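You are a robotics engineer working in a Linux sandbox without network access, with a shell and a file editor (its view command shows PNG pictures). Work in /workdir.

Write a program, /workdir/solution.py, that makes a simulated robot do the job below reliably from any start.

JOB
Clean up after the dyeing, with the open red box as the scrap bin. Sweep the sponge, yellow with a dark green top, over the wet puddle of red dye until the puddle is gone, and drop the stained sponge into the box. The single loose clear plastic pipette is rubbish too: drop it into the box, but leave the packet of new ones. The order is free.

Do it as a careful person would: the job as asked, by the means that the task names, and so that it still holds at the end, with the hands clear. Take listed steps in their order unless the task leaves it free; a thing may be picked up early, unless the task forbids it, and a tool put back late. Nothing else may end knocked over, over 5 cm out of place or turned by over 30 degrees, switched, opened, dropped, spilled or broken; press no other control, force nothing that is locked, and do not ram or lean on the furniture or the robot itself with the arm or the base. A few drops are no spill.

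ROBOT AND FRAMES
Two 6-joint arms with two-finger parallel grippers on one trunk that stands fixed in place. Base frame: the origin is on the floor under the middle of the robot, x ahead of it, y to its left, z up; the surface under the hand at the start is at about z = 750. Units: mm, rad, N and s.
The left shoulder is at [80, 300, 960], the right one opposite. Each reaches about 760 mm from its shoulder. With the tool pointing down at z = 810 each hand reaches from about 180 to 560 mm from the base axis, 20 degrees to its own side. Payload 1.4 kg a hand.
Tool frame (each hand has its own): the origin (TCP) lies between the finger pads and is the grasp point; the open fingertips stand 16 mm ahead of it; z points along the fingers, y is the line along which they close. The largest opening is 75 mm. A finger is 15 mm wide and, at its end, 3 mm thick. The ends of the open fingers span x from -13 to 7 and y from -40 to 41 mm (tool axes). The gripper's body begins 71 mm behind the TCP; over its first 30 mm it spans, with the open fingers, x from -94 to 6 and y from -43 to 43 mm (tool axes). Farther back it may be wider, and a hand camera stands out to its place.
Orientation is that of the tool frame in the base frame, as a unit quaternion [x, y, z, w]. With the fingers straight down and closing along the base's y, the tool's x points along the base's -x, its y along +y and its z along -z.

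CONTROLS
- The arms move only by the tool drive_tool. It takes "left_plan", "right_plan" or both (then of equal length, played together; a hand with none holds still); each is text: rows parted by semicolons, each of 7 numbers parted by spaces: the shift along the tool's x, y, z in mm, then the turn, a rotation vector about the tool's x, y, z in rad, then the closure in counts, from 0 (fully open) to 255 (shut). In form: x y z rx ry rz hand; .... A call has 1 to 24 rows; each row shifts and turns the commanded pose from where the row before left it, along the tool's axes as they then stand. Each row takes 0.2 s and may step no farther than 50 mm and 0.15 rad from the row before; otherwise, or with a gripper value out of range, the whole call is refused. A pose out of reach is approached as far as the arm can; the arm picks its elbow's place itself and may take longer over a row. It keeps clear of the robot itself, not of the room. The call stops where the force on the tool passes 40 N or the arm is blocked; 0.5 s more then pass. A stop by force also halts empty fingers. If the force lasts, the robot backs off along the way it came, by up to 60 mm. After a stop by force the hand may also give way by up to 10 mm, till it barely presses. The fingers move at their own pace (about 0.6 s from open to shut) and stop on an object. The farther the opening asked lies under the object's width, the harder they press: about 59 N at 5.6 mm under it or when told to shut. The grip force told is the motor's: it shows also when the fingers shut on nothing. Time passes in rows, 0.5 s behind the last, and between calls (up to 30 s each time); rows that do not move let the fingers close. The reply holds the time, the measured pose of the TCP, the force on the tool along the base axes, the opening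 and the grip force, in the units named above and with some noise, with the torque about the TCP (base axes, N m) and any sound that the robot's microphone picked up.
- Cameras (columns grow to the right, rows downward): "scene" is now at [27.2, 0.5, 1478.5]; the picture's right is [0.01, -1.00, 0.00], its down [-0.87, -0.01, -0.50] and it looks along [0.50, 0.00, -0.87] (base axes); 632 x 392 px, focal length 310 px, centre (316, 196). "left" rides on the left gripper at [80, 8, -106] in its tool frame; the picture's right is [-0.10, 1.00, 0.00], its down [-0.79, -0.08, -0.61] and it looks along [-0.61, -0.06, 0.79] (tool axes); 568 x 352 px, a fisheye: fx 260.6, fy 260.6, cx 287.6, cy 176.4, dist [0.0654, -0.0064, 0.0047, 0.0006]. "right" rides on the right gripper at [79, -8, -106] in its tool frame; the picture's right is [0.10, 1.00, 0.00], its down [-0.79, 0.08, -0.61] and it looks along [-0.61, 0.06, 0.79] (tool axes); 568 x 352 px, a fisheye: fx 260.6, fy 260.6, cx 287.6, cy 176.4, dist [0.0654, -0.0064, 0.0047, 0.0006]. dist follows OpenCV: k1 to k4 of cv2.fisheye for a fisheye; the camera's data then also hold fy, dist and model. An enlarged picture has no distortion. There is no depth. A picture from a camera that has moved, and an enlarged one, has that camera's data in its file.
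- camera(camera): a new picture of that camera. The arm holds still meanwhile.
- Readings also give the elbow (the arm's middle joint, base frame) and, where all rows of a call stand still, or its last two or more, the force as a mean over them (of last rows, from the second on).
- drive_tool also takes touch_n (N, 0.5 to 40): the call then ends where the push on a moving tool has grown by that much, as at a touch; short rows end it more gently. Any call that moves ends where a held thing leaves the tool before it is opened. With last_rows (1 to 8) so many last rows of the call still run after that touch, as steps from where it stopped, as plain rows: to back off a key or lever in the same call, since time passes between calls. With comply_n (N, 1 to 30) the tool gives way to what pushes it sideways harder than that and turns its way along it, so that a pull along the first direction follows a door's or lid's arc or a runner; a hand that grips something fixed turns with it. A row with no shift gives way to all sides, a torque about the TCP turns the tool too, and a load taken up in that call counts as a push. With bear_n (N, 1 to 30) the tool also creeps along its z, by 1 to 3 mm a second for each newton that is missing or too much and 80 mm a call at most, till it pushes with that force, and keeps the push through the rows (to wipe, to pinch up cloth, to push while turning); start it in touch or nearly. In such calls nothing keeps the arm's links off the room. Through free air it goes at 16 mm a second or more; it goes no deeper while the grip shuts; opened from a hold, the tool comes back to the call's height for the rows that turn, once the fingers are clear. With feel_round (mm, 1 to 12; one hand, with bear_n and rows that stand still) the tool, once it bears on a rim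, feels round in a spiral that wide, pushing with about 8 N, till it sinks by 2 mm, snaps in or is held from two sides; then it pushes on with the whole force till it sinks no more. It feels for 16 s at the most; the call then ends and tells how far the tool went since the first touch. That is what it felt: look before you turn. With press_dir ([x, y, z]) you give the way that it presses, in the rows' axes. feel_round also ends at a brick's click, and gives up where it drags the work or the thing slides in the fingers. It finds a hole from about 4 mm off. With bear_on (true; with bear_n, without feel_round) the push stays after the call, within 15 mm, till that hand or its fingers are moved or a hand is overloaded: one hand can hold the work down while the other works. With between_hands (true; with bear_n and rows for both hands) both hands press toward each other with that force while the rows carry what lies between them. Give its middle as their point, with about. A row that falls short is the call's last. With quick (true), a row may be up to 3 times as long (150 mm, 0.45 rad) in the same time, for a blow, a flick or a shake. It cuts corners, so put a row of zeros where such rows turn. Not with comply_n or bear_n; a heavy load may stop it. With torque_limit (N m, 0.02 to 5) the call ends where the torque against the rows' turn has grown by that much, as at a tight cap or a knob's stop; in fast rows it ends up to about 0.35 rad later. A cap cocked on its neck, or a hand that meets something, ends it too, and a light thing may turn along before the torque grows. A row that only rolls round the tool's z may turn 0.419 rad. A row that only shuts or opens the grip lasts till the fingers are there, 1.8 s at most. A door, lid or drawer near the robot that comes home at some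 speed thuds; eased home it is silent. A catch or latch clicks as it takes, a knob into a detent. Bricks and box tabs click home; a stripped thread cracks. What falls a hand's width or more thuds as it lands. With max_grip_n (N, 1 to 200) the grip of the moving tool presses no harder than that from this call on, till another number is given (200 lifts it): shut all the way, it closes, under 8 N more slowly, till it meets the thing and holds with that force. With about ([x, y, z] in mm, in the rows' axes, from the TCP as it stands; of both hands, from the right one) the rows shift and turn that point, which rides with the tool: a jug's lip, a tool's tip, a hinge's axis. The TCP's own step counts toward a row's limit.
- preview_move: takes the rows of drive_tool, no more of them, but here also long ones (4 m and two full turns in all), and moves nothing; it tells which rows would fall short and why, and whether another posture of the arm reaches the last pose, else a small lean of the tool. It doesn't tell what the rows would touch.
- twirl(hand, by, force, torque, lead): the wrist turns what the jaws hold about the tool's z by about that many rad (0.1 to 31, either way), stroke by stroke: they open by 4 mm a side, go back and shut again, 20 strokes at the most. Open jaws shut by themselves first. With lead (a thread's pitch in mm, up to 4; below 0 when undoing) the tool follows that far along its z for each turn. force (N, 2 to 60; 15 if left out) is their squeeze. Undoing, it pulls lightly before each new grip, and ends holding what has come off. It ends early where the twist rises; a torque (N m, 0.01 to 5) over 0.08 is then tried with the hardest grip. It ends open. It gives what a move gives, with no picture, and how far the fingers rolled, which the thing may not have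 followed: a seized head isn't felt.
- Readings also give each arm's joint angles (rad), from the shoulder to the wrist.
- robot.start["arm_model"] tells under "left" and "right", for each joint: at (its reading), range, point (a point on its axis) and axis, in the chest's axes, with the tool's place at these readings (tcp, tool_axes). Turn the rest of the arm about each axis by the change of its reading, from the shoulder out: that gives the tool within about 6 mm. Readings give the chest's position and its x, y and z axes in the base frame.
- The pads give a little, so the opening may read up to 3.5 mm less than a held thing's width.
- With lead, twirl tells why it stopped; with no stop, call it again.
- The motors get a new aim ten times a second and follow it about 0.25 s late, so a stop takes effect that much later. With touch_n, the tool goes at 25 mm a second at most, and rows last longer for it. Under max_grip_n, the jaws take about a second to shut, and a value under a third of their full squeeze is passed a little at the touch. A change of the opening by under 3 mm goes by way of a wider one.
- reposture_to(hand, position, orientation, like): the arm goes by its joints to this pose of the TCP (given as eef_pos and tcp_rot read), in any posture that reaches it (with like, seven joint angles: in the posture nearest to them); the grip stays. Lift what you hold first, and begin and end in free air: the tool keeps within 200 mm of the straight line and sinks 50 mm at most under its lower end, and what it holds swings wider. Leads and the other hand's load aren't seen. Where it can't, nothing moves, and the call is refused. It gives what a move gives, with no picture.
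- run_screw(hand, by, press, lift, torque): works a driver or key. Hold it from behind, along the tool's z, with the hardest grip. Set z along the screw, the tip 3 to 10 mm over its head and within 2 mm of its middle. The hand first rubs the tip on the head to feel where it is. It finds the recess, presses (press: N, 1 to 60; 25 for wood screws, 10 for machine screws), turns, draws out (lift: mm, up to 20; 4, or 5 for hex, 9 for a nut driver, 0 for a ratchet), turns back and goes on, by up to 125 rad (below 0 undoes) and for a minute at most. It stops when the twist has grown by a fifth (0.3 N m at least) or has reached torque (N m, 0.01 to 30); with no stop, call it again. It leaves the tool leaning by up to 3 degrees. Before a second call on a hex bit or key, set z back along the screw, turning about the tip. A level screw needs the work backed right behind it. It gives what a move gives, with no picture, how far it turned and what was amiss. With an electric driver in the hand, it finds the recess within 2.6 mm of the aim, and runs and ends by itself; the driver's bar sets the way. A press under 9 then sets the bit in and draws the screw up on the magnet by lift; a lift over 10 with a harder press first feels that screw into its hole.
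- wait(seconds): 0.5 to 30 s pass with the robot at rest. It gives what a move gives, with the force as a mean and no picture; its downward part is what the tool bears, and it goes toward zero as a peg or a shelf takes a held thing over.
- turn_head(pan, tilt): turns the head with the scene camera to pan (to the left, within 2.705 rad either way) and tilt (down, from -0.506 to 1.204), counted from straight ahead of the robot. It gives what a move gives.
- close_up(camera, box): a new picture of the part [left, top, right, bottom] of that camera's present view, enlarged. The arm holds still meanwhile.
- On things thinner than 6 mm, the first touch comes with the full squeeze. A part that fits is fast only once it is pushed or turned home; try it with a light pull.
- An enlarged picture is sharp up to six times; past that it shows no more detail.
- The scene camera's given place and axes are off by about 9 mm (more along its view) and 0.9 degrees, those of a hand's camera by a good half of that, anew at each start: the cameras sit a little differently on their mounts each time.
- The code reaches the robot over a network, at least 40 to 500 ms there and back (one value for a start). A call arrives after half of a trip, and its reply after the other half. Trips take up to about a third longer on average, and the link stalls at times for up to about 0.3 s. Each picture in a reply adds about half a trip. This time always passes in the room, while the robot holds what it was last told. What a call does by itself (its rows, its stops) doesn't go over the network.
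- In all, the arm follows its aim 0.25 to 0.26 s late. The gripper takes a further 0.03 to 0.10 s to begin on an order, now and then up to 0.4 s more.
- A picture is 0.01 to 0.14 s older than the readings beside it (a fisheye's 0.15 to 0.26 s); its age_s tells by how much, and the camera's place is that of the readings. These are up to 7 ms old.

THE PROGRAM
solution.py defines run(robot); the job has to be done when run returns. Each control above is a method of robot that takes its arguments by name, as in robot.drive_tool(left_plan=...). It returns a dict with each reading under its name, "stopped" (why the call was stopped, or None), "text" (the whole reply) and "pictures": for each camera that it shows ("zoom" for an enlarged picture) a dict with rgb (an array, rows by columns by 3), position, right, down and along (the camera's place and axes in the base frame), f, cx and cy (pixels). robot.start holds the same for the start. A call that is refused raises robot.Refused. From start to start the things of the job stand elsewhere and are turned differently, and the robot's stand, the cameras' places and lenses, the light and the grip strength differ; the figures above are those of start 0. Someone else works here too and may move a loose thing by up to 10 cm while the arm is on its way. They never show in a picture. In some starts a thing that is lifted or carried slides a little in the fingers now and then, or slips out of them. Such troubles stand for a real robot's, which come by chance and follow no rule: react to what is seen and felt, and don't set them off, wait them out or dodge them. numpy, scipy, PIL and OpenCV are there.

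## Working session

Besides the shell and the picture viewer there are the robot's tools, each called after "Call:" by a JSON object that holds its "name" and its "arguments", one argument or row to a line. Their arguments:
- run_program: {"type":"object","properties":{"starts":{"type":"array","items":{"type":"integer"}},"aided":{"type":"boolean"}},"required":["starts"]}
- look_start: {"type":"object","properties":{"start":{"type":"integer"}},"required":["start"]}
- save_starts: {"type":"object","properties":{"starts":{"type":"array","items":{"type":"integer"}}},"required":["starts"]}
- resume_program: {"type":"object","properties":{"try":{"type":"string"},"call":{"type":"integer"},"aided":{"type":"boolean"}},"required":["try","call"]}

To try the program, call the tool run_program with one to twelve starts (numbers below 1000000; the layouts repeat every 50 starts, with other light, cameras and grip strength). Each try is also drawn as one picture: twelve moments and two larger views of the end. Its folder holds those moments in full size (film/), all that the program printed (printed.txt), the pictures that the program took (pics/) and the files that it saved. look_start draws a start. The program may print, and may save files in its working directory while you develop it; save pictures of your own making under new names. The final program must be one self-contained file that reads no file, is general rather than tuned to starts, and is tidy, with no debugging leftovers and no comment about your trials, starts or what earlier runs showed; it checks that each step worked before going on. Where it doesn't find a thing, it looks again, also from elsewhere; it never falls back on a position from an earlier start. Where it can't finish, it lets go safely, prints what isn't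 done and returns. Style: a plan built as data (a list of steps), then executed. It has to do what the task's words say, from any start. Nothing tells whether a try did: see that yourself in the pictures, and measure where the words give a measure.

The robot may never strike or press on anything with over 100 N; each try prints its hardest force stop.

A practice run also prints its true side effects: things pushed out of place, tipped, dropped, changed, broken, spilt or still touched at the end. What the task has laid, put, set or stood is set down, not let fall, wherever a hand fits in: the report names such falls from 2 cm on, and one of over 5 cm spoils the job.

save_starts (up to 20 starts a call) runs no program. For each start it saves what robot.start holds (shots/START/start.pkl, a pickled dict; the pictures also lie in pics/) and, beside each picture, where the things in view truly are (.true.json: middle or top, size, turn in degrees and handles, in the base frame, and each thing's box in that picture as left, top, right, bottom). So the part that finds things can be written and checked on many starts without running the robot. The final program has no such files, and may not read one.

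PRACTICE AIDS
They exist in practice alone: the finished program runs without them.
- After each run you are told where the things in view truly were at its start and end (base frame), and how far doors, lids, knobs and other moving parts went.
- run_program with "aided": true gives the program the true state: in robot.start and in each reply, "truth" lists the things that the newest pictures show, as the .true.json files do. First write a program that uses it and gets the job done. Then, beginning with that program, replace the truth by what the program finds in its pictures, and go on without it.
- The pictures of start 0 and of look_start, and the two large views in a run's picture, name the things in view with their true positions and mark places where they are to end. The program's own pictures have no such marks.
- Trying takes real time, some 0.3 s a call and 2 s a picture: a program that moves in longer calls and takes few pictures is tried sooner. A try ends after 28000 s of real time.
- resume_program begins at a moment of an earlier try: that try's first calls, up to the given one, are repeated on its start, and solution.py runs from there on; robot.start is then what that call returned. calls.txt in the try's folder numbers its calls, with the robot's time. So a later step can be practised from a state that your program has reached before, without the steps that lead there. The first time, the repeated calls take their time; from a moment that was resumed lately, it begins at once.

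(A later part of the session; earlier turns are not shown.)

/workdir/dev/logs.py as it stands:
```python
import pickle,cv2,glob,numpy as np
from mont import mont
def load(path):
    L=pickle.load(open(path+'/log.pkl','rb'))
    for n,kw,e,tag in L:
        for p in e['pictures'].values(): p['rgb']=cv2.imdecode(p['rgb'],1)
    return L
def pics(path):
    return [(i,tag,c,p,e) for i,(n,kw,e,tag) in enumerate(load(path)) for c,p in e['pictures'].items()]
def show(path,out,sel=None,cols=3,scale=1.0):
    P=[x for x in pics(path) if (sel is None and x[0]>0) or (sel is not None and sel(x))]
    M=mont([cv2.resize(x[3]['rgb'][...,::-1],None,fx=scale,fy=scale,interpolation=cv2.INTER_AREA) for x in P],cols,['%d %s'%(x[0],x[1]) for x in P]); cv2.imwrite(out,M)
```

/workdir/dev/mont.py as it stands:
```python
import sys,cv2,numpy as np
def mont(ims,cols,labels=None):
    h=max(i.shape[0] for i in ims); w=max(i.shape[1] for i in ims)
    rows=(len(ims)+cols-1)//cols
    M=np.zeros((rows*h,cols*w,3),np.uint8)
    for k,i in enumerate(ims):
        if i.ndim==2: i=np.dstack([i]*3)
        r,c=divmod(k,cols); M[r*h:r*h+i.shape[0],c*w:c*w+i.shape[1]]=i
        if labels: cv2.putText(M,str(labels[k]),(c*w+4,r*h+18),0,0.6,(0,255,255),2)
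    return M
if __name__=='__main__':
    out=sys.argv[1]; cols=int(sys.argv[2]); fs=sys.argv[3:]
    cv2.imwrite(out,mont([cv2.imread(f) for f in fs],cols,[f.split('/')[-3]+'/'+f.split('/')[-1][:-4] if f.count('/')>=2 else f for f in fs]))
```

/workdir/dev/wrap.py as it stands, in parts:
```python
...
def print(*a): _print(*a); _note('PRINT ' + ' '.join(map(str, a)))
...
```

Call:
{"name": "run_program", "arguments": {
  "starts": [100,102,103,104,107,108,111,114,115,117,118,119],
  "aided": true
}}

```text
start 100: the program ran to its end; ended at 351 s after 166 calls; force stops 0; side effects: none; picture: runs/020_start100/film.png
truly, at the start (base frame, mm): sponge middle [357.0, 10.0, 766.0]; gift box middle [591.0, -107.0, 798.0], turned 106.0 degrees; pipette middle [494.0, 262.0, 758.0], turned 33.0 degrees; place mat middle [477.0, 299.0, 751.0], turned -90.0 degrees; square glass middle [510.0, 351.0, 780.0], turned -93.0 degrees; wooden wick holder middle [498.0, 285.0, 752.0], turned 38.0 degrees; spice mould middle [425.0, 425.0, 760.0], turned -90.0 degrees; melting pot middle [488.0, 168.0, 773.0], turned -89.0 degrees; paper cup middle [542.0, 439.0, 796.0], turned 108.0 degrees; long candle wick middle [582.0, 334.0, 757.0], turned -85.0 degrees; fragrance bottle cap middle [567.0, 504.0, 806.0], turned -98.0 degrees; fragrance bottle middle [567.0, 504.0, 780.0], turned -98.0 degrees; short candle wick middle [680.0, -305.0, 756.0], turned 6.0 degrees; short candle wick middle [680.0, -280.0, 756.0], turned 3.0 degrees; short candle wick middle [680.0, -254.0, 756.0], turned 0.0 degrees; taper candle middle [713.0, 247.0, 962.0], turned -90.0 degrees
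truly, at the end (base frame, mm): sponge middle [600.0, -106.0, 777.0]; gift box middle [591.0, -107.0, 799.0], turned 106.0 degrees; pipette middle [594.0, -112.0, 761.0], turned -28.0 degrees; spice mould middle [425.0, 428.0, 760.0], turned -91.0 degrees; square glass middle [510.0, 353.0, 780.0], turned -93.0 degrees; paper cup middle [542.0, 441.0, 796.0], turned 108.0 degrees; place mat middle [477.0, 302.0, 751.0], turned -90.0 degrees; fragrance bottle cap middle [567.0, 507.0, 806.0], turned -98.0 degrees; wooden wick holder middle [499.0, 288.0, 752.0], turned 38.0 degrees; fragrance bottle middle [567.0, 507.0, 780.0], turned -98.0 degrees; paper towel middle [421.0, 694.0, 751.0], its own corners [[312.0, 583.0, 754.0], [528.0, 581.0, 753.0], [530.0, 806.0, 757.0], [314.0, 808.0, 754.0]], 100% lying open; paper towel middle [431.0, 705.0, 750.0], its own corners [[371.0, 562.0, 750.0], [577.0, 652.0, 750.0], [491.0, 849.0, 752.0], [285.0, 759.0, 748.0]], 100% lying open; long candle wick middle [582.0, 337.0, 757.0], turned -85.0 degrees; melting pot middle [488.0, 172.0, 773.0], turned -89.0 degrees; candle tin middle [650.0, -480.0, 773.0], turned -90.0 degrees; candle tin middle [645.0, -570.0, 773.0], turned -90.0 degrees
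find the box: done
drop the pipette into the box: the pipette is not where it was
drop the pipette into the box: done
move the hands clear: done
wipe up the puddle: done
drop the sponge into the box: done
move the hands clear: done

start 102: the program ran to its end; ended at 265 s after 115 calls; force stops 0; side effects: none; picture: runs/020_start102/film.png
truly, at the start (base frame, mm): sponge middle [356.0, -169.0, 766.0]; gift box middle [580.0, -186.0, 798.0], turned -166.0 degrees; pipette middle [494.0, 162.0, 758.0], turned 33.0 degrees; spice mould middle [425.0, 325.0, 760.0], turned -90.0 degrees; square glass middle [510.0, 251.0, 780.0], turned -93.0 degrees; paper cup middle [542.0, 339.0, 796.0], turned 108.0 degrees; place mat middle [477.0, 199.0, 751.0], turned -90.0 degrees; wooden wick holder middle [498.0, 185.0, 752.0], turned 38.0 degrees; long candle wick middle [582.0, 234.0, 757.0], turned -85.0 degrees; melting pot middle [488.0, 68.0, 773.0], turned -89.0 degrees; short candle wick middle [680.0, -354.0, 756.0], turned 0.0 degrees; short candle wick middle [680.0, -380.0, 756.0], turned 3.0 degrees; paper towel middle [421.0, 594.0, 751.0], its own corners [[312.0, 483.0, 754.0], [528.0, 481.0, 753.0], [530.0, 706.0, 757.0], [314.0, 708.0, 754.0]], 100% lying open; paper towel middle [431.0, 605.0, 750.0], its own corners [[371.0, 462.0, 750.0], [577.0, 552.0, 750.0], [491.0, 749.0, 752.0], [285.0, 659.0, 748.0]], 100% lying open; leaf mould middle [708.0, 315.0, 755.0], turned -50.0 degrees; christmas mould middle [704.0, 367.0, 778.0], turned -104.0 degrees
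truly, at the end (base frame, mm): sponge middle [581.0, -196.0, 777.0]; gift box middle [580.0, -186.0, 798.0], turned -166.0 degrees; pipette middle [587.0, -187.0, 760.0], turned -35.0 degrees; spice mould middle [425.0, 326.0, 760.0], turned -91.0 degrees; paper towel middle [421.0, 594.0, 751.0], its own corners [[312.0, 483.0, 754.0], [528.0, 481.0, 753.0], [530.0, 706.0, 757.0], [314.0, 708.0, 754.0]], 100% lying open; paper towel middle [431.0, 605.0, 750.0], its own corners [[371.0, 462.0, 750.0], [577.0, 552.0, 750.0], [491.0, 749.0, 752.0], [285.0, 659.0, 748.0]], 100% lying open; paper cup middle [542.0, 339.0, 796.0], turned 108.0 degrees; fragrance bottle cap middle [567.0, 405.0, 806.0], turned -98.0 degrees; fragrance bottle middle [567.0, 405.0, 780.0], turned -98.0 degrees; square glass middle [510.0, 251.0, 780.0], turned -93.0 degrees; place mat middle [477.0, 200.0, 751.0], turned -90.0 degrees; wooden wick holder middle [499.0, 186.0, 752.0], turned 38.0 degrees; long candle wick middle [582.0, 235.0, 757.0], turned -85.0 degrees; candle tin middle [650.0, -580.0, 773.0], turned -90.0 degrees; short candle wick middle [680.0, -405.0, 756.0], turned 6.0 degrees; short candle wick middle [680.0, -380.0, 756.0], turned 3.0 degrees
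find the box: done
drop the pipette into the box: done
move the hands clear: done
wipe up the puddle: done
drop the sponge into the box: done
move the hands clear: done

start 103: the program ran to its end; ended at 255 s after 118 calls; force stops 0; side effects: none; picture: runs/020_start103/film.png
truly, at the start (base frame, mm): sponge middle [408.0, -168.0, 766.0]; gift box middle [627.0, -136.0, 798.0], turned 99.0 degrees; pipette middle [494.0, 162.0, 758.0], turned 33.0 degrees; spice mould middle [425.0, 325.0, 760.0], turned -90.0 degrees; square glass middle [510.0, 251.0, 780.0], turned -93.0 degrees; paper cup middle [542.0, 339.0, 796.0], turned 108.0 degrees; place mat middle [477.0, 199.0, 751.0], turned -90.0 degrees; wooden wick holder middle [498.0, 185.0, 752.0], turned 38.0 degrees; long candle wick middle [582.0, 234.0, 757.0], turned -85.0 degrees; melting pot middle [488.0, 68.0, 773.0], turned -89.0 degrees; short candle wick middle [680.0, -354.0, 756.0], turned 0.0 degrees; short candle wick middle [680.0, -380.0, 756.0], turned 3.0 degrees; short candle wick middle [680.0, -405.0, 756.0], turned 6.0 degrees; paper towel middle [421.0, 594.0, 751.0], its own corners [[312.0, 483.0, 754.0], [528.0, 481.0, 753.0], [530.0, 706.0, 757.0], [314.0, 708.0, 754.0]], 100% lying open; leaf mould middle [708.0, 315.0, 755.0], turned -50.0 degrees; paper towel middle [431.0, 605.0, 750.0], its own corners [[371.0, 462.0, 750.0], [577.0, 552.0, 750.0], [491.0, 749.0, 752.0], [285.0, 659.0, 748.0]], 100% lying open
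truly, at the end (base frame, mm): sponge middle [614.0, -125.0, 798.0]; gift box middle [627.0, -136.0, 798.0], turned 99.0 degrees; pipette middle [651.0, -149.0, 806.0], turned -40.0 degrees; spice mould middle [424.0, 327.0, 760.0], turned -91.0 degrees; paper towel middle [421.0, 594.0, 751.0], its own corners [[312.0, 483.0, 754.0], [528.0, 481.0, 753.0], [530.0, 706.0, 757.0], [314.0, 708.0, 754.0]], 100% lying open; paper towel middle [431.0, 605.0, 750.0], its own corners [[371.0, 462.0, 750.0], [577.0, 552.0, 750.0], [491.0, 749.0, 752.0], [285.0, 659.0, 748.0]], 100% lying open; paper cup middle [541.0, 340.0, 796.0], turned 108.0 degrees; fragrance bottle cap middle [567.0, 405.0, 806.0], turned -98.0 degrees; fragrance bottle middle [567.0, 405.0, 780.0], turned -98.0 degrees; square glass middle [509.0, 252.0, 780.0], turned -93.0 degrees; place mat middle [476.0, 201.0, 751.0], turned -90.0 degrees; wooden wick holder middle [498.0, 186.0, 752.0], turned 38.0 degrees; long candle wick middle [582.0, 235.0, 757.0], turned -85.0 degrees; short candle wick middle [680.0, -405.0, 756.0], turned 6.0 degrees; candle tin middle [650.0, -580.0, 773.0], turned -90.0 degrees; short candle wick middle [680.0, -380.0, 756.0], turned 3.0 degrees
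find the box: done
drop the pipette into the box: done
move the hands clear: done
wipe up the puddle: done
drop the sponge into the box: done
move the hands clear: done

start 104: the program ran to its end; ended at 590 s after 255 calls; force stops 0; side effects: none; picture: runs/020_start104/film.png
truly, at the start (base frame, mm): sponge middle [382.0, -43.0, 766.0]; gift box middle [566.0, -103.0, 798.0], turned 108.0 degrees; pipette middle [494.0, 212.0, 758.0], turned 33.0 degrees; spice mould middle [425.0, 375.0, 760.0], turned -90.0 degrees; square glass middle [510.0, 301.0, 780.0], turned -93.0 degrees; place mat middle [477.0, 249.0, 751.0], turned -90.0 degrees; wooden wick holder middle [498.0, 235.0, 752.0], turned 38.0 degrees; paper cup middle [542.0, 389.0, 796.0], turned 108.0 degrees; long candle wick middle [582.0, 284.0, 757.0], turned -85.0 degrees; melting pot middle [488.0, 118.0, 773.0], turned -89.0 degrees; fragrance bottle middle [567.0, 454.0, 780.0], turned -98.0 degrees; short candle wick middle [680.0, -304.0, 756.0], turned 0.0 degrees; short candle wick middle [680.0, -330.0, 756.0], turned 3.0 degrees; short candle wick middle [680.0, -355.0, 756.0], turned 6.0 degrees; taper candle middle [713.0, 197.0, 962.0], turned -90.0 degrees; wooden wick holder middle [690.0, -415.0, 751.0], turned -2.0 degrees
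truly, at the end (base frame, mm): sponge middle [551.0, -100.0, 779.0]; gift box middle [564.0, -101.0, 798.0], turned 107.0 degrees; pipette middle [572.0, -99.0, 761.0], turned -31.0 degrees; spice mould middle [426.0, 371.0, 760.0], turned -90.0 degrees; paper towel middle [421.0, 644.0, 751.0], its own corners [[312.0, 533.0, 754.0], [528.0, 531.0, 753.0], [530.0, 756.0, 757.0], [314.0, 758.0, 754.0]], 100% lying open; paper cup middle [543.0, 385.0, 796.0], turned 108.0 degrees; paper towel middle [431.0, 655.0, 750.0], its own corners [[371.0, 512.0, 750.0], [577.0, 602.0, 750.0], [491.0, 799.0, 752.0], [285.0, 709.0, 748.0]], 100% lying open; fragrance bottle cap middle [568.0, 450.0, 806.0], turned -98.0 degrees; square glass middle [511.0, 297.0, 780.0], turned -92.0 degrees; fragrance bottle middle [568.0, 450.0, 780.0], turned -98.0 degrees; place mat middle [479.0, 245.0, 751.0], turned -90.0 degrees; wooden wick holder middle [500.0, 231.0, 752.0], turned 39.0 degrees; long candle wick middle [584.0, 281.0, 757.0], turned -84.0 degrees; candle tin middle [650.0, -530.0, 773.0], turned -90.0 degrees; melting pot middle [491.0, 116.0, 773.0], turned -89.0 degrees; short candle wick middle [680.0, -355.0, 756.0], turned 6.0 degrees
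find the box: done
drop the pipette into the box: done
move the hands clear: done
wipe up the puddle: some dye is left on the table
wipe up the puddle: done
drop the sponge into the box: done
move the hands clear: done

start 107: the program ran to its end; ended at 254 s after 120 calls; force stops 0; side effects: none; picture: runs/020_start107/film.png
truly, at the start (base frame, mm): sponge middle [400.0, -56.0, 766.0]; gift box middle [625.0, -119.0, 798.0], turned 33.0 degrees; pipette middle [494.0, 262.0, 758.0], turned 33.0 degrees; place mat middle [477.0, 299.0, 751.0], turned -90.0 degrees; square glass middle [510.0, 351.0, 780.0], turned -93.0 degrees; wooden wick holder middle [498.0, 285.0, 752.0], turned 38.0 degrees; spice mould middle [425.0, 425.0, 760.0], turned -90.0 degrees; melting pot middle [488.0, 168.0, 773.0], turned -89.0 degrees; paper cup middle [542.0, 439.0, 796.0], turned 108.0 degrees; long candle wick middle [582.0, 334.0, 757.0], turned -85.0 degrees; fragrance bottle cap middle [567.0, 504.0, 806.0], turned -98.0 degrees; fragrance bottle middle [567.0, 504.0, 780.0], turned -98.0 degrees; short candle wick middle [680.0, -305.0, 756.0], turned 6.0 degrees; short candle wick middle [680.0, -280.0, 756.0], turned 3.0 degrees; short candle wick middle [680.0, -254.0, 756.0], turned 0.0 degrees; taper candle middle [713.0, 247.0, 962.0], turned -90.0 degrees
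truly, at the end (base frame, mm): sponge middle [631.0, -111.0, 777.0]; gift box middle [625.0, -119.0, 799.0], turned 33.0 degrees; pipette middle [628.0, -127.0, 761.0], turned -10.0 degrees; spice mould middle [426.0, 422.0, 760.0], turned -90.0 degrees; paper cup middle [543.0, 436.0, 796.0], turned 108.0 degrees; square glass middle [511.0, 348.0, 780.0], turned -92.0 degrees; place mat middle [480.0, 296.0, 751.0], turned -90.0 degrees; fragrance bottle cap middle [568.0, 501.0, 806.0], turned -98.0 degrees; wooden wick holder middle [494.0, 298.0, 752.0], turned 19.0 degrees; paper towel middle [421.0, 694.0, 751.0], its own corners [[312.0, 583.0, 754.0], [528.0, 581.0, 753.0], [530.0, 806.0, 757.0], [314.0, 808.0, 754.0]], 100% lying open; fragrance bottle middle [568.0, 501.0, 780.0], turned -98.0 degrees; paper towel middle [431.0, 705.0, 750.0], its own corners [[371.0, 562.0, 750.0], [577.0, 652.0, 750.0], [491.0, 849.0, 752.0], [285.0, 759.0, 748.0]], 100% lying open; long candle wick middle [584.0, 332.0, 757.0], turned -84.0 degrees; melting pot middle [491.0, 167.0, 773.0], turned -89.0 degrees; candle tin middle [650.0, -480.0, 773.0], turned -90.0 degrees; candle tin middle [645.0, -570.0, 773.0], turned -90.0 degrees
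find the box: done
drop the pipette into the box: done
move the hands clear: done
wipe up the puddle: done
drop the sponge into the box: done
move the hands clear: done

start 108: the program ran to its end; ended at 269 s after 120 calls; force stops 0; side effects: none; picture: runs/020_start108/film.png
truly, at the start (base frame, mm): sponge middle [407.0, -23.0, 766.0]; gift box middle [677.0, -97.0, 798.0], turned -10.0 degrees; pipette middle [544.0, 212.0, 758.0], turned 33.0 degrees; spice mould middle [475.0, 375.0, 760.0], turned -90.0 degrees; place mat middle [527.0, 249.0, 751.0], turned -90.0 degrees; square glass middle [560.0, 301.0, 780.0], turned -93.0 degrees; wooden wick holder middle [548.0, 235.0, 752.0], turned 38.0 degrees; paper cup middle [592.0, 389.0, 796.0], turned 108.0 degrees; melting pot middle [538.0, 118.0, 773.0], turned -89.0 degrees; long candle wick middle [632.0, 284.0, 757.0], turned -85.0 degrees; short candle wick middle [730.0, -304.0, 756.0], turned 0.0 degrees; short candle wick middle [730.0, -330.0, 756.0], turned 3.0 degrees; short candle wick middle [730.0, -355.0, 756.0], turned 6.0 degrees; paper towel middle [471.0, 644.0, 751.0], its own corners [[362.0, 533.0, 754.0], [578.0, 531.0, 753.0], [580.0, 756.0, 757.0], [364.0, 758.0, 754.0]], 100% lying open; wooden wick holder middle [740.0, -415.0, 751.0], turned -2.0 degrees; taper candle middle [763.0, 197.0, 962.0], turned -90.0 degrees
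truly, at the end (base frame, mm): sponge middle [682.0, -84.0, 778.0]; gift box middle [677.0, -97.0, 798.0], turned -10.0 degrees; pipette middle [678.0, -98.0, 761.0], turned -54.0 degrees; spice mould middle [476.0, 371.0, 760.0], turned -90.0 degrees; paper towel middle [471.0, 644.0, 751.0], its own corners [[362.0, 533.0, 754.0], [578.0, 531.0, 753.0], [580.0, 756.0, 757.0], [364.0, 758.0, 754.0]], 100% lying open; paper towel middle [481.0, 655.0, 750.0], its own corners [[421.0, 512.0, 750.0], [627.0, 602.0, 750.0], [541.0, 799.0, 752.0], [335.0, 709.0, 748.0]], 100% lying open; paper cup middle [593.0, 386.0, 796.0], turned 108.0 degrees; square glass middle [561.0, 298.0, 780.0], turned -92.0 degrees; fragrance bottle cap middle [618.0, 451.0, 806.0], turned -98.0 degrees; place mat middle [529.0, 246.0, 751.0], turned -90.0 degrees; fragrance bottle middle [618.0, 451.0, 780.0], turned -98.0 degrees; wooden wick holder middle [551.0, 232.0, 752.0], turned 39.0 degrees; long candle wick middle [634.0, 281.0, 757.0], turned -84.0 degrees
find the box: done
drop the pipette into the box: done
move the hands clear: done
wipe up the puddle: done
drop the sponge into the box: done
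move the hands clear: done

start 111: the program ran to its end; ended at 306 s after 127 calls; force stops 0; side effects: none; picture: runs/020_start111/film.png
truly, at the start (base frame, mm): sponge middle [447.0, -38.0, 766.0]; gift box middle [635.0, -81.0, 798.0], turned 13.0 degrees; pipette middle [544.0, 262.0, 758.0], turned 33.0 degrees; place mat middle [527.0, 299.0, 751.0], turned -90.0 degrees; spice mould middle [475.0, 425.0, 760.0], turned -90.0 degrees; square glass middle [560.0, 351.0, 780.0], turned -93.0 degrees; wooden wick holder middle [548.0, 285.0, 752.0], turned 38.0 degrees; melting pot middle [538.0, 168.0, 773.0], turned -89.0 degrees; paper cup middle [592.0, 439.0, 796.0], turned 108.0 degrees; long candle wick middle [632.0, 334.0, 757.0], turned -85.0 degrees; fragrance bottle cap middle [617.0, 504.0, 806.0], turned -98.0 degrees; fragrance bottle middle [617.0, 504.0, 780.0], turned -98.0 degrees; short candle wick middle [730.0, -305.0, 756.0], turned 6.0 degrees; short candle wick middle [730.0, -280.0, 756.0], turned 3.0 degrees; short candle wick middle [730.0, -254.0, 756.0], turned 0.0 degrees; candle tin middle [700.0, -480.0, 773.0], turned -90.0 degrees
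truly, at the end (base frame, mm): sponge middle [640.0, -89.0, 777.0]; gift box middle [635.0, -80.0, 798.0], turned 13.0 degrees; pipette middle [646.0, -79.0, 761.0], turned -36.0 degrees; spice mould middle [475.0, 422.0, 760.0], turned -90.0 degrees; square glass middle [561.0, 348.0, 780.0], turned -92.0 degrees; place mat middle [528.0, 297.0, 751.0], turned -90.0 degrees; paper cup middle [592.0, 437.0, 796.0], turned 108.0 degrees; wooden wick holder middle [550.0, 283.0, 752.0], turned 39.0 degrees; paper towel middle [471.0, 694.0, 751.0], its own corners [[362.0, 583.0, 754.0], [578.0, 581.0, 753.0], [580.0, 806.0, 757.0], [364.0, 808.0, 754.0]], 100% lying open; fragrance bottle cap middle [617.0, 502.0, 806.0], turned -98.0 degrees; paper towel middle [481.0, 705.0, 750.0], its own corners [[421.0, 562.0, 750.0], [627.0, 652.0, 750.0], [541.0, 849.0, 752.0], [335.0, 759.0, 748.0]], 100% lying open; fragrance bottle middle [617.0, 502.0, 780.0], turned -98.0 degrees; long candle wick middle [633.0, 332.0, 757.0], turned -84.0 degrees; melting pot middle [540.0, 167.0, 773.0], turned -89.0 degrees
find the box: done
drop the pipette into the box: done
move the hands clear: done
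wipe up the puddle: done
drop the sponge into the box: done
move the hands clear: done

start 114: the program ran to its end; ended at 1374 s after 531 calls; force stops 0; side effects: none; picture: runs/020_start114/film.png
truly, at the start (base frame, mm): sponge middle [393.0, -5.0, 766.0]; gift box middle [662.0, -32.0, 798.0], turned -24.0 degrees; pipette middle [544.0, 262.0, 758.0], turned 33.0 degrees; place mat middle [527.0, 299.0, 751.0], turned -90.0 degrees; spice mould middle [475.0, 425.0, 760.0], turned -90.0 degrees; wooden wick holder middle [548.0, 285.0, 752.0], turned 38.0 degrees; square glass middle [560.0, 351.0, 780.0], turned -93.0 degrees; melting pot middle [538.0, 168.0, 773.0], turned -89.0 degrees; paper cup middle [592.0, 439.0, 796.0], turned 108.0 degrees; long candle wick middle [632.0, 334.0, 757.0], turned -85.0 degrees; fragrance bottle cap middle [617.0, 504.0, 806.0], turned -98.0 degrees; fragrance bottle middle [617.0, 504.0, 780.0], turned -98.0 degrees; short candle wick middle [730.0, -305.0, 756.0], turned 6.0 degrees; short candle wick middle [730.0, -280.0, 756.0], turned 3.0 degrees; short candle wick middle [730.0, -254.0, 756.0], turned 0.0 degrees; candle tin middle [700.0, -480.0, 773.0], turned -90.0 degrees
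truly, at the end (base frame, mm): sponge middle [647.0, -29.0, 794.0]; gift box middle [662.0, -32.0, 798.0], turned -24.0 degrees; pipette middle [657.0, -30.0, 760.0], turned -70.0 degrees; spice mould middle [476.0, 422.0, 760.0], turned -90.0 degrees; square glass middle [561.0, 348.0, 780.0], turned -92.0 degrees; paper cup middle [593.0, 436.0, 796.0], turned 108.0 degrees; place mat middle [529.0, 296.0, 751.0], turned -90.0 degrees; paper towel middle [471.0, 694.0, 751.0], its own corners [[362.0, 583.0, 754.0], [578.0, 581.0, 753.0], [580.0, 806.0, 757.0], [364.0, 808.0, 754.0]], 100% lying open; wooden wick holder middle [550.0, 282.0, 752.0], turned 39.0 degrees; fragrance bottle cap middle [618.0, 501.0, 806.0], turned -98.0 degrees; paper towel middle [481.0, 705.0, 750.0], its own corners [[421.0, 562.0, 750.0], [627.0, 652.0, 750.0], [541.0, 849.0, 752.0], [335.0, 759.0, 748.0]], 100% lying open; fragrance bottle middle [618.0, 501.0, 780.0], turned -98.0 degrees; long candle wick middle [634.0, 332.0, 757.0], turned -84.0 degrees; melting pot middle [541.0, 167.0, 773.0], turned -89.0 degrees
find the box: done
drop the pipette into the box: done
move the hands clear: done
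wipe up the puddle: some dye is left on the table
wipe up the puddle: some dye is left on the table
wipe up the puddle: some dye is left on the table
wipe up the puddle: some dye is left on the table
wipe up the puddle: done
drop the sponge into the box: done
move the hands clear: done

start 115: the program ran to its end; ended at 317 s after 140 calls; force stops 0; side effects: none; picture: runs/020_start115/film.png
truly, at the start (base frame, mm): sponge middle [387.0, -63.0, 766.0]; gift box middle [565.0, -71.0, 798.0], turned -98.0 degrees; pipette middle [494.0, 212.0, 758.0], turned 33.0 degrees; spice mould middle [425.0, 375.0, 760.0], turned -90.0 degrees; square glass middle [510.0, 301.0, 780.0], turned -93.0 degrees; place mat middle [477.0, 249.0, 751.0], turned -90.0 degrees; wooden wick holder middle [498.0, 235.0, 752.0], turned 38.0 degrees; paper cup middle [542.0, 389.0, 796.0], turned 108.0 degrees; long candle wick middle [582.0, 284.0, 757.0], turned -85.0 degrees; melting pot middle [488.0, 118.0, 773.0], turned -89.0 degrees; short candle wick middle [680.0, -304.0, 756.0], turned 0.0 degrees; short candle wick middle [680.0, -330.0, 756.0], turned 3.0 degrees; short candle wick middle [680.0, -355.0, 756.0], turned 6.0 degrees; taper candle middle [713.0, 197.0, 962.0], turned -90.0 degrees; wooden wick holder middle [690.0, -415.0, 751.0], turned -2.0 degrees; leaf mould middle [708.0, 365.0, 755.0], turned -50.0 degrees
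truly, at the end (base frame, mm): sponge middle [559.0, -79.0, 777.0]; gift box middle [565.0, -71.0, 798.0], turned -97.0 degrees; pipette middle [569.0, -78.0, 760.0], turned -54.0 degrees; spice mould middle [426.0, 372.0, 760.0], turned -90.0 degrees; paper cup middle [542.0, 386.0, 796.0], turned 108.0 degrees; paper towel middle [421.0, 644.0, 751.0], its own corners [[312.0, 533.0, 754.0], [528.0, 531.0, 753.0], [530.0, 756.0, 757.0], [314.0, 758.0, 754.0]], 100% lying open; square glass middle [511.0, 298.0, 780.0], turned -92.0 degrees; fragrance bottle cap middle [567.0, 451.0, 806.0], turned -98.0 degrees; paper towel middle [431.0, 655.0, 750.0], its own corners [[371.0, 512.0, 750.0], [577.0, 602.0, 750.0], [491.0, 799.0, 752.0], [285.0, 709.0, 748.0]], 100% lying open; fragrance bottle middle [567.0, 451.0, 780.0], turned -98.0 degrees; place mat middle [479.0, 246.0, 751.0], turned -90.0 degrees; wooden wick holder middle [500.0, 232.0, 752.0], turned 39.0 degrees; long candle wick middle [584.0, 282.0, 757.0], turned -84.0 degrees; candle tin middle [650.0, -530.0, 773.0], turned -90.0 degrees; melting pot middle [490.0, 116.0, 773.0], turned -89.0 degrees; short candle wick middle [680.0, -355.0, 756.0], turned 6.0 degrees
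find the box: done
drop the pipette into the box: done
move the hands clear: done
wipe up the puddle: done
drop the sponge into the box: done
move the hands clear: done

start 117: the program ran to its end; ended at 182 s after 134 calls; force stops 0; side effects: sponge is still touched; picture: runs/020_start117/film.png
truly, at the start (base frame, mm): sponge middle [344.0, -70.0, 766.0]; gift box middle [639.0, -62.0, 798.0], turned -47.0 degrees; pipette middle [494.0, 262.0, 758.0], turned 33.0 degrees; place mat middle [477.0, 299.0, 751.0], turned -90.0 degrees; square glass middle [510.0, 351.0, 780.0], turned -93.0 degrees; wooden wick holder middle [498.0, 285.0, 752.0], turned 38.0 degrees; spice mould middle [425.0, 425.0, 760.0], turned -90.0 degrees; melting pot middle [488.0, 168.0, 773.0], turned -89.0 degrees; paper cup middle [542.0, 439.0, 796.0], turned 108.0 degrees; long candle wick middle [582.0, 334.0, 757.0], turned -85.0 degrees; fragrance bottle cap middle [567.0, 504.0, 806.0], turned -98.0 degrees; fragrance bottle middle [567.0, 504.0, 780.0], turned -98.0 degrees; short candle wick middle [680.0, -305.0, 756.0], turned 6.0 degrees; short candle wick middle [680.0, -280.0, 756.0], turned 3.0 degrees; short candle wick middle [680.0, -254.0, 756.0], turned 0.0 degrees; taper candle middle [713.0, 247.0, 962.0], turned -90.0 degrees
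truly, at the end (base frame, mm): sponge middle [270.0, -449.0, 898.0]; gift box middle [639.0, -62.0, 798.0], turned -47.0 degrees; pipette middle [645.0, -58.0, 761.0], turned -5.0 degrees; spice mould middle [426.0, 422.0, 760.0], turned -90.0 degrees; paper cup middle [543.0, 436.0, 796.0], turned 108.0 degrees; square glass middle [511.0, 348.0, 780.0], turned -92.0 degrees; place mat middle [479.0, 296.0, 751.0], turned -90.0 degrees; fragrance bottle cap middle [568.0, 501.0, 806.0], turned -98.0 degrees; paper towel middle [421.0, 694.0, 751.0], its own corners [[312.0, 583.0, 754.0], [528.0, 581.0, 753.0], [530.0, 806.0, 757.0], [314.0, 808.0, 754.0]], 100% lying open; fragrance bottle middle [568.0, 501.0, 780.0], turned -98.0 degrees; wooden wick holder middle [500.0, 282.0, 752.0], turned 39.0 degrees; paper towel middle [431.0, 705.0, 750.0], its own corners [[371.0, 562.0, 750.0], [577.0, 652.0, 750.0], [491.0, 849.0, 752.0], [285.0, 759.0, 748.0]], 100% lying open; long candle wick middle [584.0, 332.0, 757.0], turned -84.0 degrees; melting pot middle [491.0, 166.0, 773.0], turned -89.0 degrees; candle tin middle [650.0, -480.0, 773.0], turned -90.0 degrees; candle tin middle [645.0, -570.0, 773.0], turned -90.0 degrees
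find the box: done
drop the pipette into the box: done
move the hands clear: done
wipe up the puddle: the sponge did not come up with the hand
wipe up the puddle: the sponge is not to be seen
wipe up the puddle: the sponge is not to be seen
wipe up the puddle: the sponge is not to be seen
wipe up the puddle: the sponge is not to be seen
wipe up the puddle: the sponge is not to be seen
wipe up the puddle: NOT DONE
drop the sponge into the box: NOT DONE
move the hands clear: done

start 118: the program ran to its end; ended at 288 s after 133 calls; force stops 0; side effects: none; picture: runs/020_start118/film.png
truly, at the start (base frame, mm): sponge middle [441.0, 16.0, 766.0]; gift box middle [662.0, -8.0, 798.0], turned 3.0 degrees; pipette middle [544.0, 262.0, 758.0], turned 33.0 degrees; place mat middle [527.0, 299.0, 751.0], turned -90.0 degrees; spice mould middle [475.0, 425.0, 760.0], turned -90.0 degrees; square glass middle [560.0, 351.0, 780.0], turned -93.0 degrees; wooden wick holder middle [548.0, 285.0, 752.0], turned 38.0 degrees; melting pot middle [538.0, 168.0, 773.0], turned -89.0 degrees; paper cup middle [592.0, 439.0, 796.0], turned 108.0 degrees; long candle wick middle [632.0, 334.0, 757.0], turned -85.0 degrees; fragrance bottle cap middle [617.0, 504.0, 806.0], turned -98.0 degrees; fragrance bottle middle [617.0, 504.0, 780.0], turned -98.0 degrees; short candle wick middle [730.0, -305.0, 756.0], turned 6.0 degrees; short candle wick middle [730.0, -280.0, 756.0], turned 3.0 degrees; short candle wick middle [730.0, -254.0, 756.0], turned 0.0 degrees; candle tin middle [700.0, -480.0, 773.0], turned -90.0 degrees
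truly, at the end (base frame, mm): sponge middle [669.0, -2.0, 777.0]; gift box middle [662.0, -8.0, 798.0], turned 3.0 degrees; pipette middle [656.0, -6.0, 761.0], turned -43.0 degrees; spice mould middle [476.0, 421.0, 760.0], turned -90.0 degrees; square glass middle [561.0, 347.0, 780.0], turned -92.0 degrees; paper cup middle [593.0, 436.0, 796.0], turned 108.0 degrees; place mat middle [530.0, 295.0, 751.0], turned -90.0 degrees; paper towel middle [471.0, 694.0, 751.0], its own corners [[362.0, 583.0, 754.0], [578.0, 581.0, 753.0], [580.0, 806.0, 757.0], [364.0, 808.0, 754.0]], 100% lying open; fragrance bottle cap middle [617.0, 501.0, 806.0], turned -97.0 degrees; wooden wick holder middle [551.0, 282.0, 752.0], turned 39.0 degrees; paper towel middle [481.0, 705.0, 750.0], its own corners [[421.0, 562.0, 750.0], [627.0, 652.0, 750.0], [541.0, 849.0, 752.0], [335.0, 759.0, 748.0]], 100% lying open; fragrance bottle middle [617.0, 501.0, 780.0], turned -97.0 degrees; long candle wick middle [634.0, 331.0, 757.0], turned -84.0 degrees; melting pot middle [541.0, 166.0, 773.0], turned -89.0 degrees
find the box: done
drop the pipette into the box: done
move the hands clear: done
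wipe up the puddle: done
drop the sponge into the box: done
move the hands clear: done

start 119: the program ran to its end; ended at 370 s after 175 calls; force stops 0; side effects: none; picture: runs/020_start119/film.png
truly, at the start (base frame, mm): sponge middle [421.0, -101.0, 766.0]; gift box middle [688.0, -218.0, 798.0], turned 170.0 degrees; pipette middle [544.0, 162.0, 758.0], turned 33.0 degrees; spice mould middle [475.0, 325.0, 760.0], turned -90.0 degrees; square glass middle [560.0, 251.0, 780.0], turned -93.0 degrees; place mat middle [527.0, 199.0, 751.0], turned -90.0 degrees; paper cup middle [592.0, 339.0, 796.0], turned 108.0 degrees; wooden wick holder middle [548.0, 185.0, 752.0], turned 38.0 degrees; long candle wick middle [632.0, 234.0, 757.0], turned -85.0 degrees; melting pot middle [538.0, 68.0, 773.0], turned -89.0 degrees; paper towel middle [471.0, 594.0, 751.0], its own corners [[362.0, 483.0, 754.0], [578.0, 481.0, 753.0], [580.0, 706.0, 757.0], [364.0, 708.0, 754.0]], 100% lying open; paper towel middle [481.0, 605.0, 750.0], its own corners [[421.0, 462.0, 750.0], [627.0, 552.0, 750.0], [541.0, 749.0, 752.0], [335.0, 659.0, 748.0]], 100% lying open; short candle wick middle [730.0, -354.0, 756.0], turned 0.0 degrees; short candle wick middle [730.0, -380.0, 756.0], turned 3.0 degrees; short candle wick middle [730.0, -405.0, 756.0], turned 6.0 degrees; leaf mould middle [758.0, 315.0, 755.0], turned -50.0 degrees
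truly, at the end (base frame, mm): sponge middle [701.0, -215.0, 777.0]; gift box middle [688.0, -218.0, 799.0], turned 170.0 degrees; pipette middle [684.0, -213.0, 760.0], turned 39.0 degrees; spice mould middle [476.0, 327.0, 760.0], turned -90.0 degrees; paper towel middle [471.0, 594.0, 751.0], its own corners [[362.0, 483.0, 754.0], [578.0, 481.0, 753.0], [580.0, 706.0, 757.0], [364.0, 708.0, 754.0]], 100% lying open; paper towel middle [481.0, 605.0, 750.0], its own corners [[421.0, 462.0, 750.0], [627.0, 552.0, 750.0], [541.0, 749.0, 752.0], [335.0, 659.0, 748.0]], 100% lying open; paper cup middle [593.0, 340.0, 796.0], turned 108.0 degrees; fragrance bottle cap middle [618.0, 405.0, 806.0], turned -98.0 degrees; fragrance bottle middle [618.0, 405.0, 780.0], turned -98.0 degrees; square glass middle [561.0, 252.0, 780.0], turned -92.0 degrees; place mat middle [529.0, 201.0, 751.0], turned -90.0 degrees; wooden wick holder middle [550.0, 186.0, 752.0], turned 38.0 degrees; long candle wick middle [634.0, 235.0, 757.0], turned -85.0 degrees
find the box: done
drop the pipette into the box: the pipette is not where it was
drop the pipette into the box: done
move the hands clear: done
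wipe up the puddle: done
drop the sponge into the box: done
move the hands clear: done
```

```bash
cd /workdir/dev; python ev.py 020; grep -n -E "PRINT|GRIP|gap" ../runs/020_start117/trace.txt
```

```text
020_start100 stain 0.032 0.026 0.027 | 17:pip[  1 -29]@straddle 43:pip[ 6 -8]@pick_pip 45:pip[-13  24]@pick_pip 70:pip[  9 -10]@grip 114:spo[16 -9]@rub 115:spo[-1 17]@rub 116:spo[-14  -9]@rub 129:spo[ 16 -11]@rub 130:spo[ 1 17]@rub 131:spo[-16  -5]@rub 144:spo[18 -8]@rub 145:spo[ 0 16]@rub 146:spo[-17 -10]@rub | the pipette is not where it was swings 1 relay 0
020_start102 stain 0.034 0.026 0.027 | 64:spo[18 -8]@rub 65:spo[ 0 11]@rub 66:spo[-23  -8]@rub 79:spo[14  1]@rub 81:spo[-19  -8]@rub 93:spo[19 -5]@rub 94:spo[ 2 11]@rub 95:spo[-21  -9]@rub | swings 0 relay 0
020_start103 stain 0.028 0.007 0.008 | 64:spo[ 12 -18]@rub 65:spo[ 6 18]@rub 66:spo[-20  10]@rub 67:spo[ -1 -27]@rub 82:spo[  8 -15]@rub 83:spo[ 3 18]@rub 84:spo[-19   6]@rub 85:spo[ -2 -24]@rub 97:spo[ 15 -15]@rub 98:spo[ 4 17]@rub 99:spo[-19   5]@rub 100:spo[ -1 -17]@rub | swings 0 relay 0
020_start104 stain 0.221 0.209 0.189 0.158 0.115 0.101 0.120 0.089 0.078 0.070 0.032 0.029 | 67:spo[16 -9]@rub 68:spo[-3 16]@rub 69:spo[-11  -2]@rub 70:spo[  1 -10]@rub 82:spo[10  0]@rub 112:spo[12 -2]@rub 127:spo[12 -1]@rub 129:spo[-10  -3]@rub 142:spo[12  4]@rub 144:spo[-11  -1]@rub 157:spo[16 -8]@rub 158:spo[-1 16]@rub 159:spo[-11 -10]@rub 172:spo[12  3]@rub 174:spo[-12   2]@rub 175:spo[ 1 -9]@rub 189:spo[-11  -2]@rub 202:spo[12  2]@rub 204:spo[-11  -5]@rub 220:spo[-10  -8]@rub 233:spo[11  1]@rub 235:spo[-13  -2]@rub | some dye is left on the table swings 0 relay 0
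020_start107 stain 0.046 0.017 0.018 | 22:pip[-2  9]@grip 65:spo[ 17 -12]@rub 66:spo[-2 24]@rub 67:spo[-12 -10]@rub 80:spo[ 16 -11]@rub 81:spo[-2 24]@rub 82:spo[-12 -10]@rub 98:spo[ 13 -11]@rub 99:spo[-3 16]@rub 100:spo[-17  -1]@rub 101:spo[  1 -15]@rub | swings 0 relay 0
020_start108 stain 0.037 0.016 0.017 | 66:spo[ 14 -12]@rub 67:spo[ 4 16]@rub 68:spo[-16  -3]@rub 81:spo[ 14 -12]@rub 82:spo[ 2 16]@rub 83:spo[-15  -5]@rub 99:spo[ 3 18]@rub 100:spo[-17  -5]@rub | swings 0 relay 0
020_start111 stain 0.026 0.022 0.023 | 73:spo[ 14 -11]@rub 74:spo[ 1 18]@rub 75:spo[-13  -6]@rub 88:spo[ 15 -10]@rub 89:spo[ 1 18]@rub 90:spo[-14  -6]@rub 103:spo[ 14 -11]@rub 104:spo[ 1 19]@rub 105:spo[-13  -7]@rub | swings 0 relay 0
020_start114 stain 0.249 0.216 0.211 0.200 0.200 0.201 0.200 0.182 0.180 0.150 0.152 0.151 0.152 0.152 0.150 0.151 0.149 0.151 0.150 0.152 0.151 0.152 0.151 0.151 0.151 0.150 0.149 0.018 0.017 0.018 | 525:pip[-7  8]@drop_in_ | some dye is left on the table some dye is left on the table some dye is left on the table some dye is left on the table swings 0 relay 0
020_start115 stain 0.071 0.014 0.012 0.012 | 71:spo[16 -3]@rub 72:spo[-1 10]@rub 73:spo[-16  -3]@rub 74:spo[  0 -10]@rub 86:spo[ 16 -12]@rub 87:spo[ 2 15]@rub 88:spo[-17  12]@rub 89:spo[  0 -33]@rub 101:spo[12  0]@rub 103:spo[-9 -2]@rub 116:spo[13  2]@rub 118:spo[-13   4]@rub | swings 0 relay 0
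020_start117 stain | | the sponge did not come up with the hand the sponge is not to be seen the sponge is not to be seen the sponge is not to be seen the sponge is not to be seen the sponge is not to be seen NOT DONE NOT DONE swings 0 relay 0
4:9 t8 PRINT find the box: done
15:27 t46 GRIP left [440. 230. 767.] ypr[32.  6. -3.] cost 11 along -58 at [443. 229. 767.]
16:28 t47    gap 11.7
20:35 t58 LET GO pipette at [589. -48. 866.] gap 11.7 planned pts [639. -53. 903.]
29:46 t68 PRINT drop the pipette into the box: done
30:46 t68 PRINT move the hands clear: done
42:67 t127 GRIP right [341. -86. 777.] ypr[-36.  21.   0.] cost 16 along 0 at [339. -81. 778.]
43:68 t132    gap 26.0
44:70 t136 PRINT wipe up the puddle: the sponge did not come up with the hand
52:82 t147 PRINT wipe up the puddle: the sponge is not to be seen
60:95 t156 PRINT wipe up the puddle: the sponge is not to be seen
68:108 t163 PRINT wipe up the puddle: the sponge is not to be seen
76:121 t173 PRINT wipe up the puddle: the sponge is not to be seen
84:134 t181 PRINT wipe up the puddle: the sponge is not to be seen
85:134 t181 PRINT wipe up the puddle: NOT DONE
86:134 t181 PRINT drop the sponge into the box: NOT DONE
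87:134 t181 PRINT move the hands clear: doneTraceback (most recent call last):
  File "/workdir/dev/ev.py", line 18, in <module>
    k=[int(l.split()[0]) for l in tr if 'strength' in l][-1]
      ~~~~~~~~~~~~~~~~~~~~~~~~~~~~~~~~~~~~~~~~~~~~~~~~~~^^^^
IndexError: list index out of range
```

View /workdir/out/m.png

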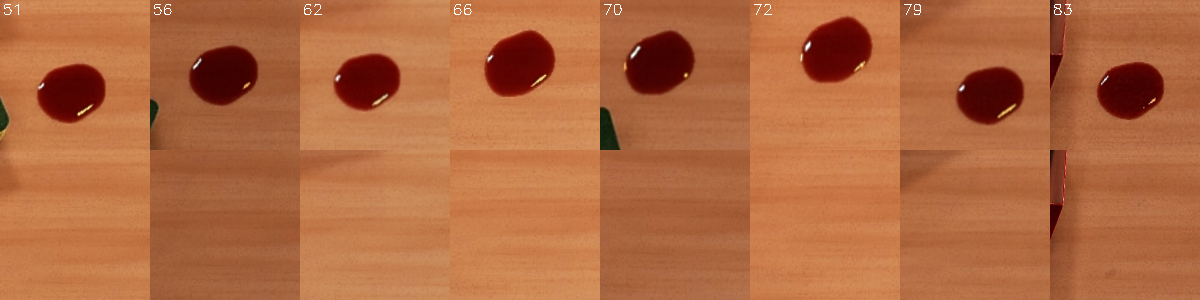

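```bash
cd /workdir/dev; python tr.py 020_start117 58 76; python - <<'E'
from logs import *
L=load('../runs/020_start117')
for i in range(66,76):
    n,kw,e,tag=L[i]; print(i,n,e.get('time'),e.get('right_finger_gap'),e.get('right_finger_force'),{k:v for k,v in kw.items() if 'plan' not in k})
print(L[68][2]['text'][:1500])
E
```

```text
58 drive hover R[321 -47 904] g75 F[-3 -4  0] r24 | 
59 drive hover R[324 -40 872] g75 F[1 0 2] r2 | 
60 drive hover R[321 -43 868] g75 F[1 1 2] r1 | 
61 camer hover  | find_sponge [346.8 -90.5 766. ] yaw 144 s 0.828 [90. 60. 32.] | sponge_grasp [341. -86. 777.] ypr[-36.  21.   0.] cost 16 along 0
62 drive pick_sponge R[338 -85 820] g75 F[1 2 2] r4 | 
63 drive pick_sponge R[340 -89 817] g75 F[-2 -1  1] r1 | 
64 drive pick_sponge R[340 -87 818] g75 F[-1 -1  0] r1 | 
65 camer pick_sponge  | find_sponge [344.8 -87.1 766. ] yaw 143 s 0.802 [90. 60. 32.]
66 drive pick_sponge R[342 -83 780] g75 F[-1 -3  2] r5 | 
67 drive pick_sponge R[339 -81 778] g75 F[1 1 2] r1 | GRIP right [341. -86. 777.] ypr[-36.  21.   0.] cost 16 along 0 at [339. -8
68 drive grip R[340 -80 778] g26 F[-1  0  5] r1 | gap 26.0
69 drive lift R[336 -82 825] g16 F[ 4  3 -2] r3 sponge->[338 -59 794   0] | 
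70 drive lift R[337 -81 907] g4 F[ 0 -1 -2] r5 | PRINT wipe up the puddle: the sponge did not come up with the hand
71 drive clear_view R[ 272 -449  931] g5 F[-3  4 -1] r22 | 
72 close view  | find_box [634.4 -79.6 798.5] yaw 44 s 0.814
73 close view  | find_sponge None
74 close view  | find_sponge None
75 turn_ turn_head  | 
76 camer turn_head  | 
66 drive_tool 126.3 75.0 0.1 {}
67 drive_tool 127.1 75.0 0.0 {}
68 drive_tool 132.4 26.0 11.4 {'max_grip_n': 18.0}
69 drive_tool 134.3 15.9 2.2 {}
70 drive_tool 136.3 3.9 26.2 {}
71 drive_tool 141.4 4.6 20.1 {}
72 close_up None None None {'camera': 'scene', 'box': [268, 117, 455, 273]}
73 close_up None None None {'camera': 'scene', 'box': [273, 135, 440, 273]}
74 close_up None None None {'camera': 'scene', 'box': [160, 135, 455, 279]}
75 turn_head 144.6 4.6 20.1 {'pan': -0.3, 'tilt': 0.85}
time: 132.4
left_eef_pos: [270.1, 448.4, 931.2]
left_tcp_rot: [-0.296, 0.955, -0.006, 0.004]
left_contact_force: [0.7, 0.1, -0.3]
left_mean force: [0.27, -0.02, -0.69]
left_ft_torque: [0.06, 0.0, 0.01]
left_finger_gap: 39.8
left_finger_force: 0.0
left_joint angles: [-0.62, 0.127, 0.0, 1.883, 1.127, 1.557, -0.019]
left_elbow: [103.2, 331.1, 1222.0]
right_eef_pos: [339.7, -80.4, 778.2]
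right_tcp_rot: [0.302, 0.935, -0.054, 0.177]
right_contact_force: [-0.6, 0.2, 4.8]
right_mean force: [-0.14, -0.45, 2.23]
right_ft_torque: [0.04, -0.12, -0.07]
right_finger_gap: 26.0
right_finger_force: 11.4
right_joint angles: [0.717, 0.525, 0.0, 2.002, 0.52, 1.93, 1.323]
right_elbow: [174.9, -200.1, 1187.9]
right joints allow a turn about the tool's z of: [0.698, -3.491]
chest position: [-0.1, -0.0, 959.9]
chest axes: [[1.0, 0.0, 0.0001], [0.0, 1.0, 0.0], [-0.0001, 0.0, 1.0]]
head pan, tilt: [0.002, 0.951]
```

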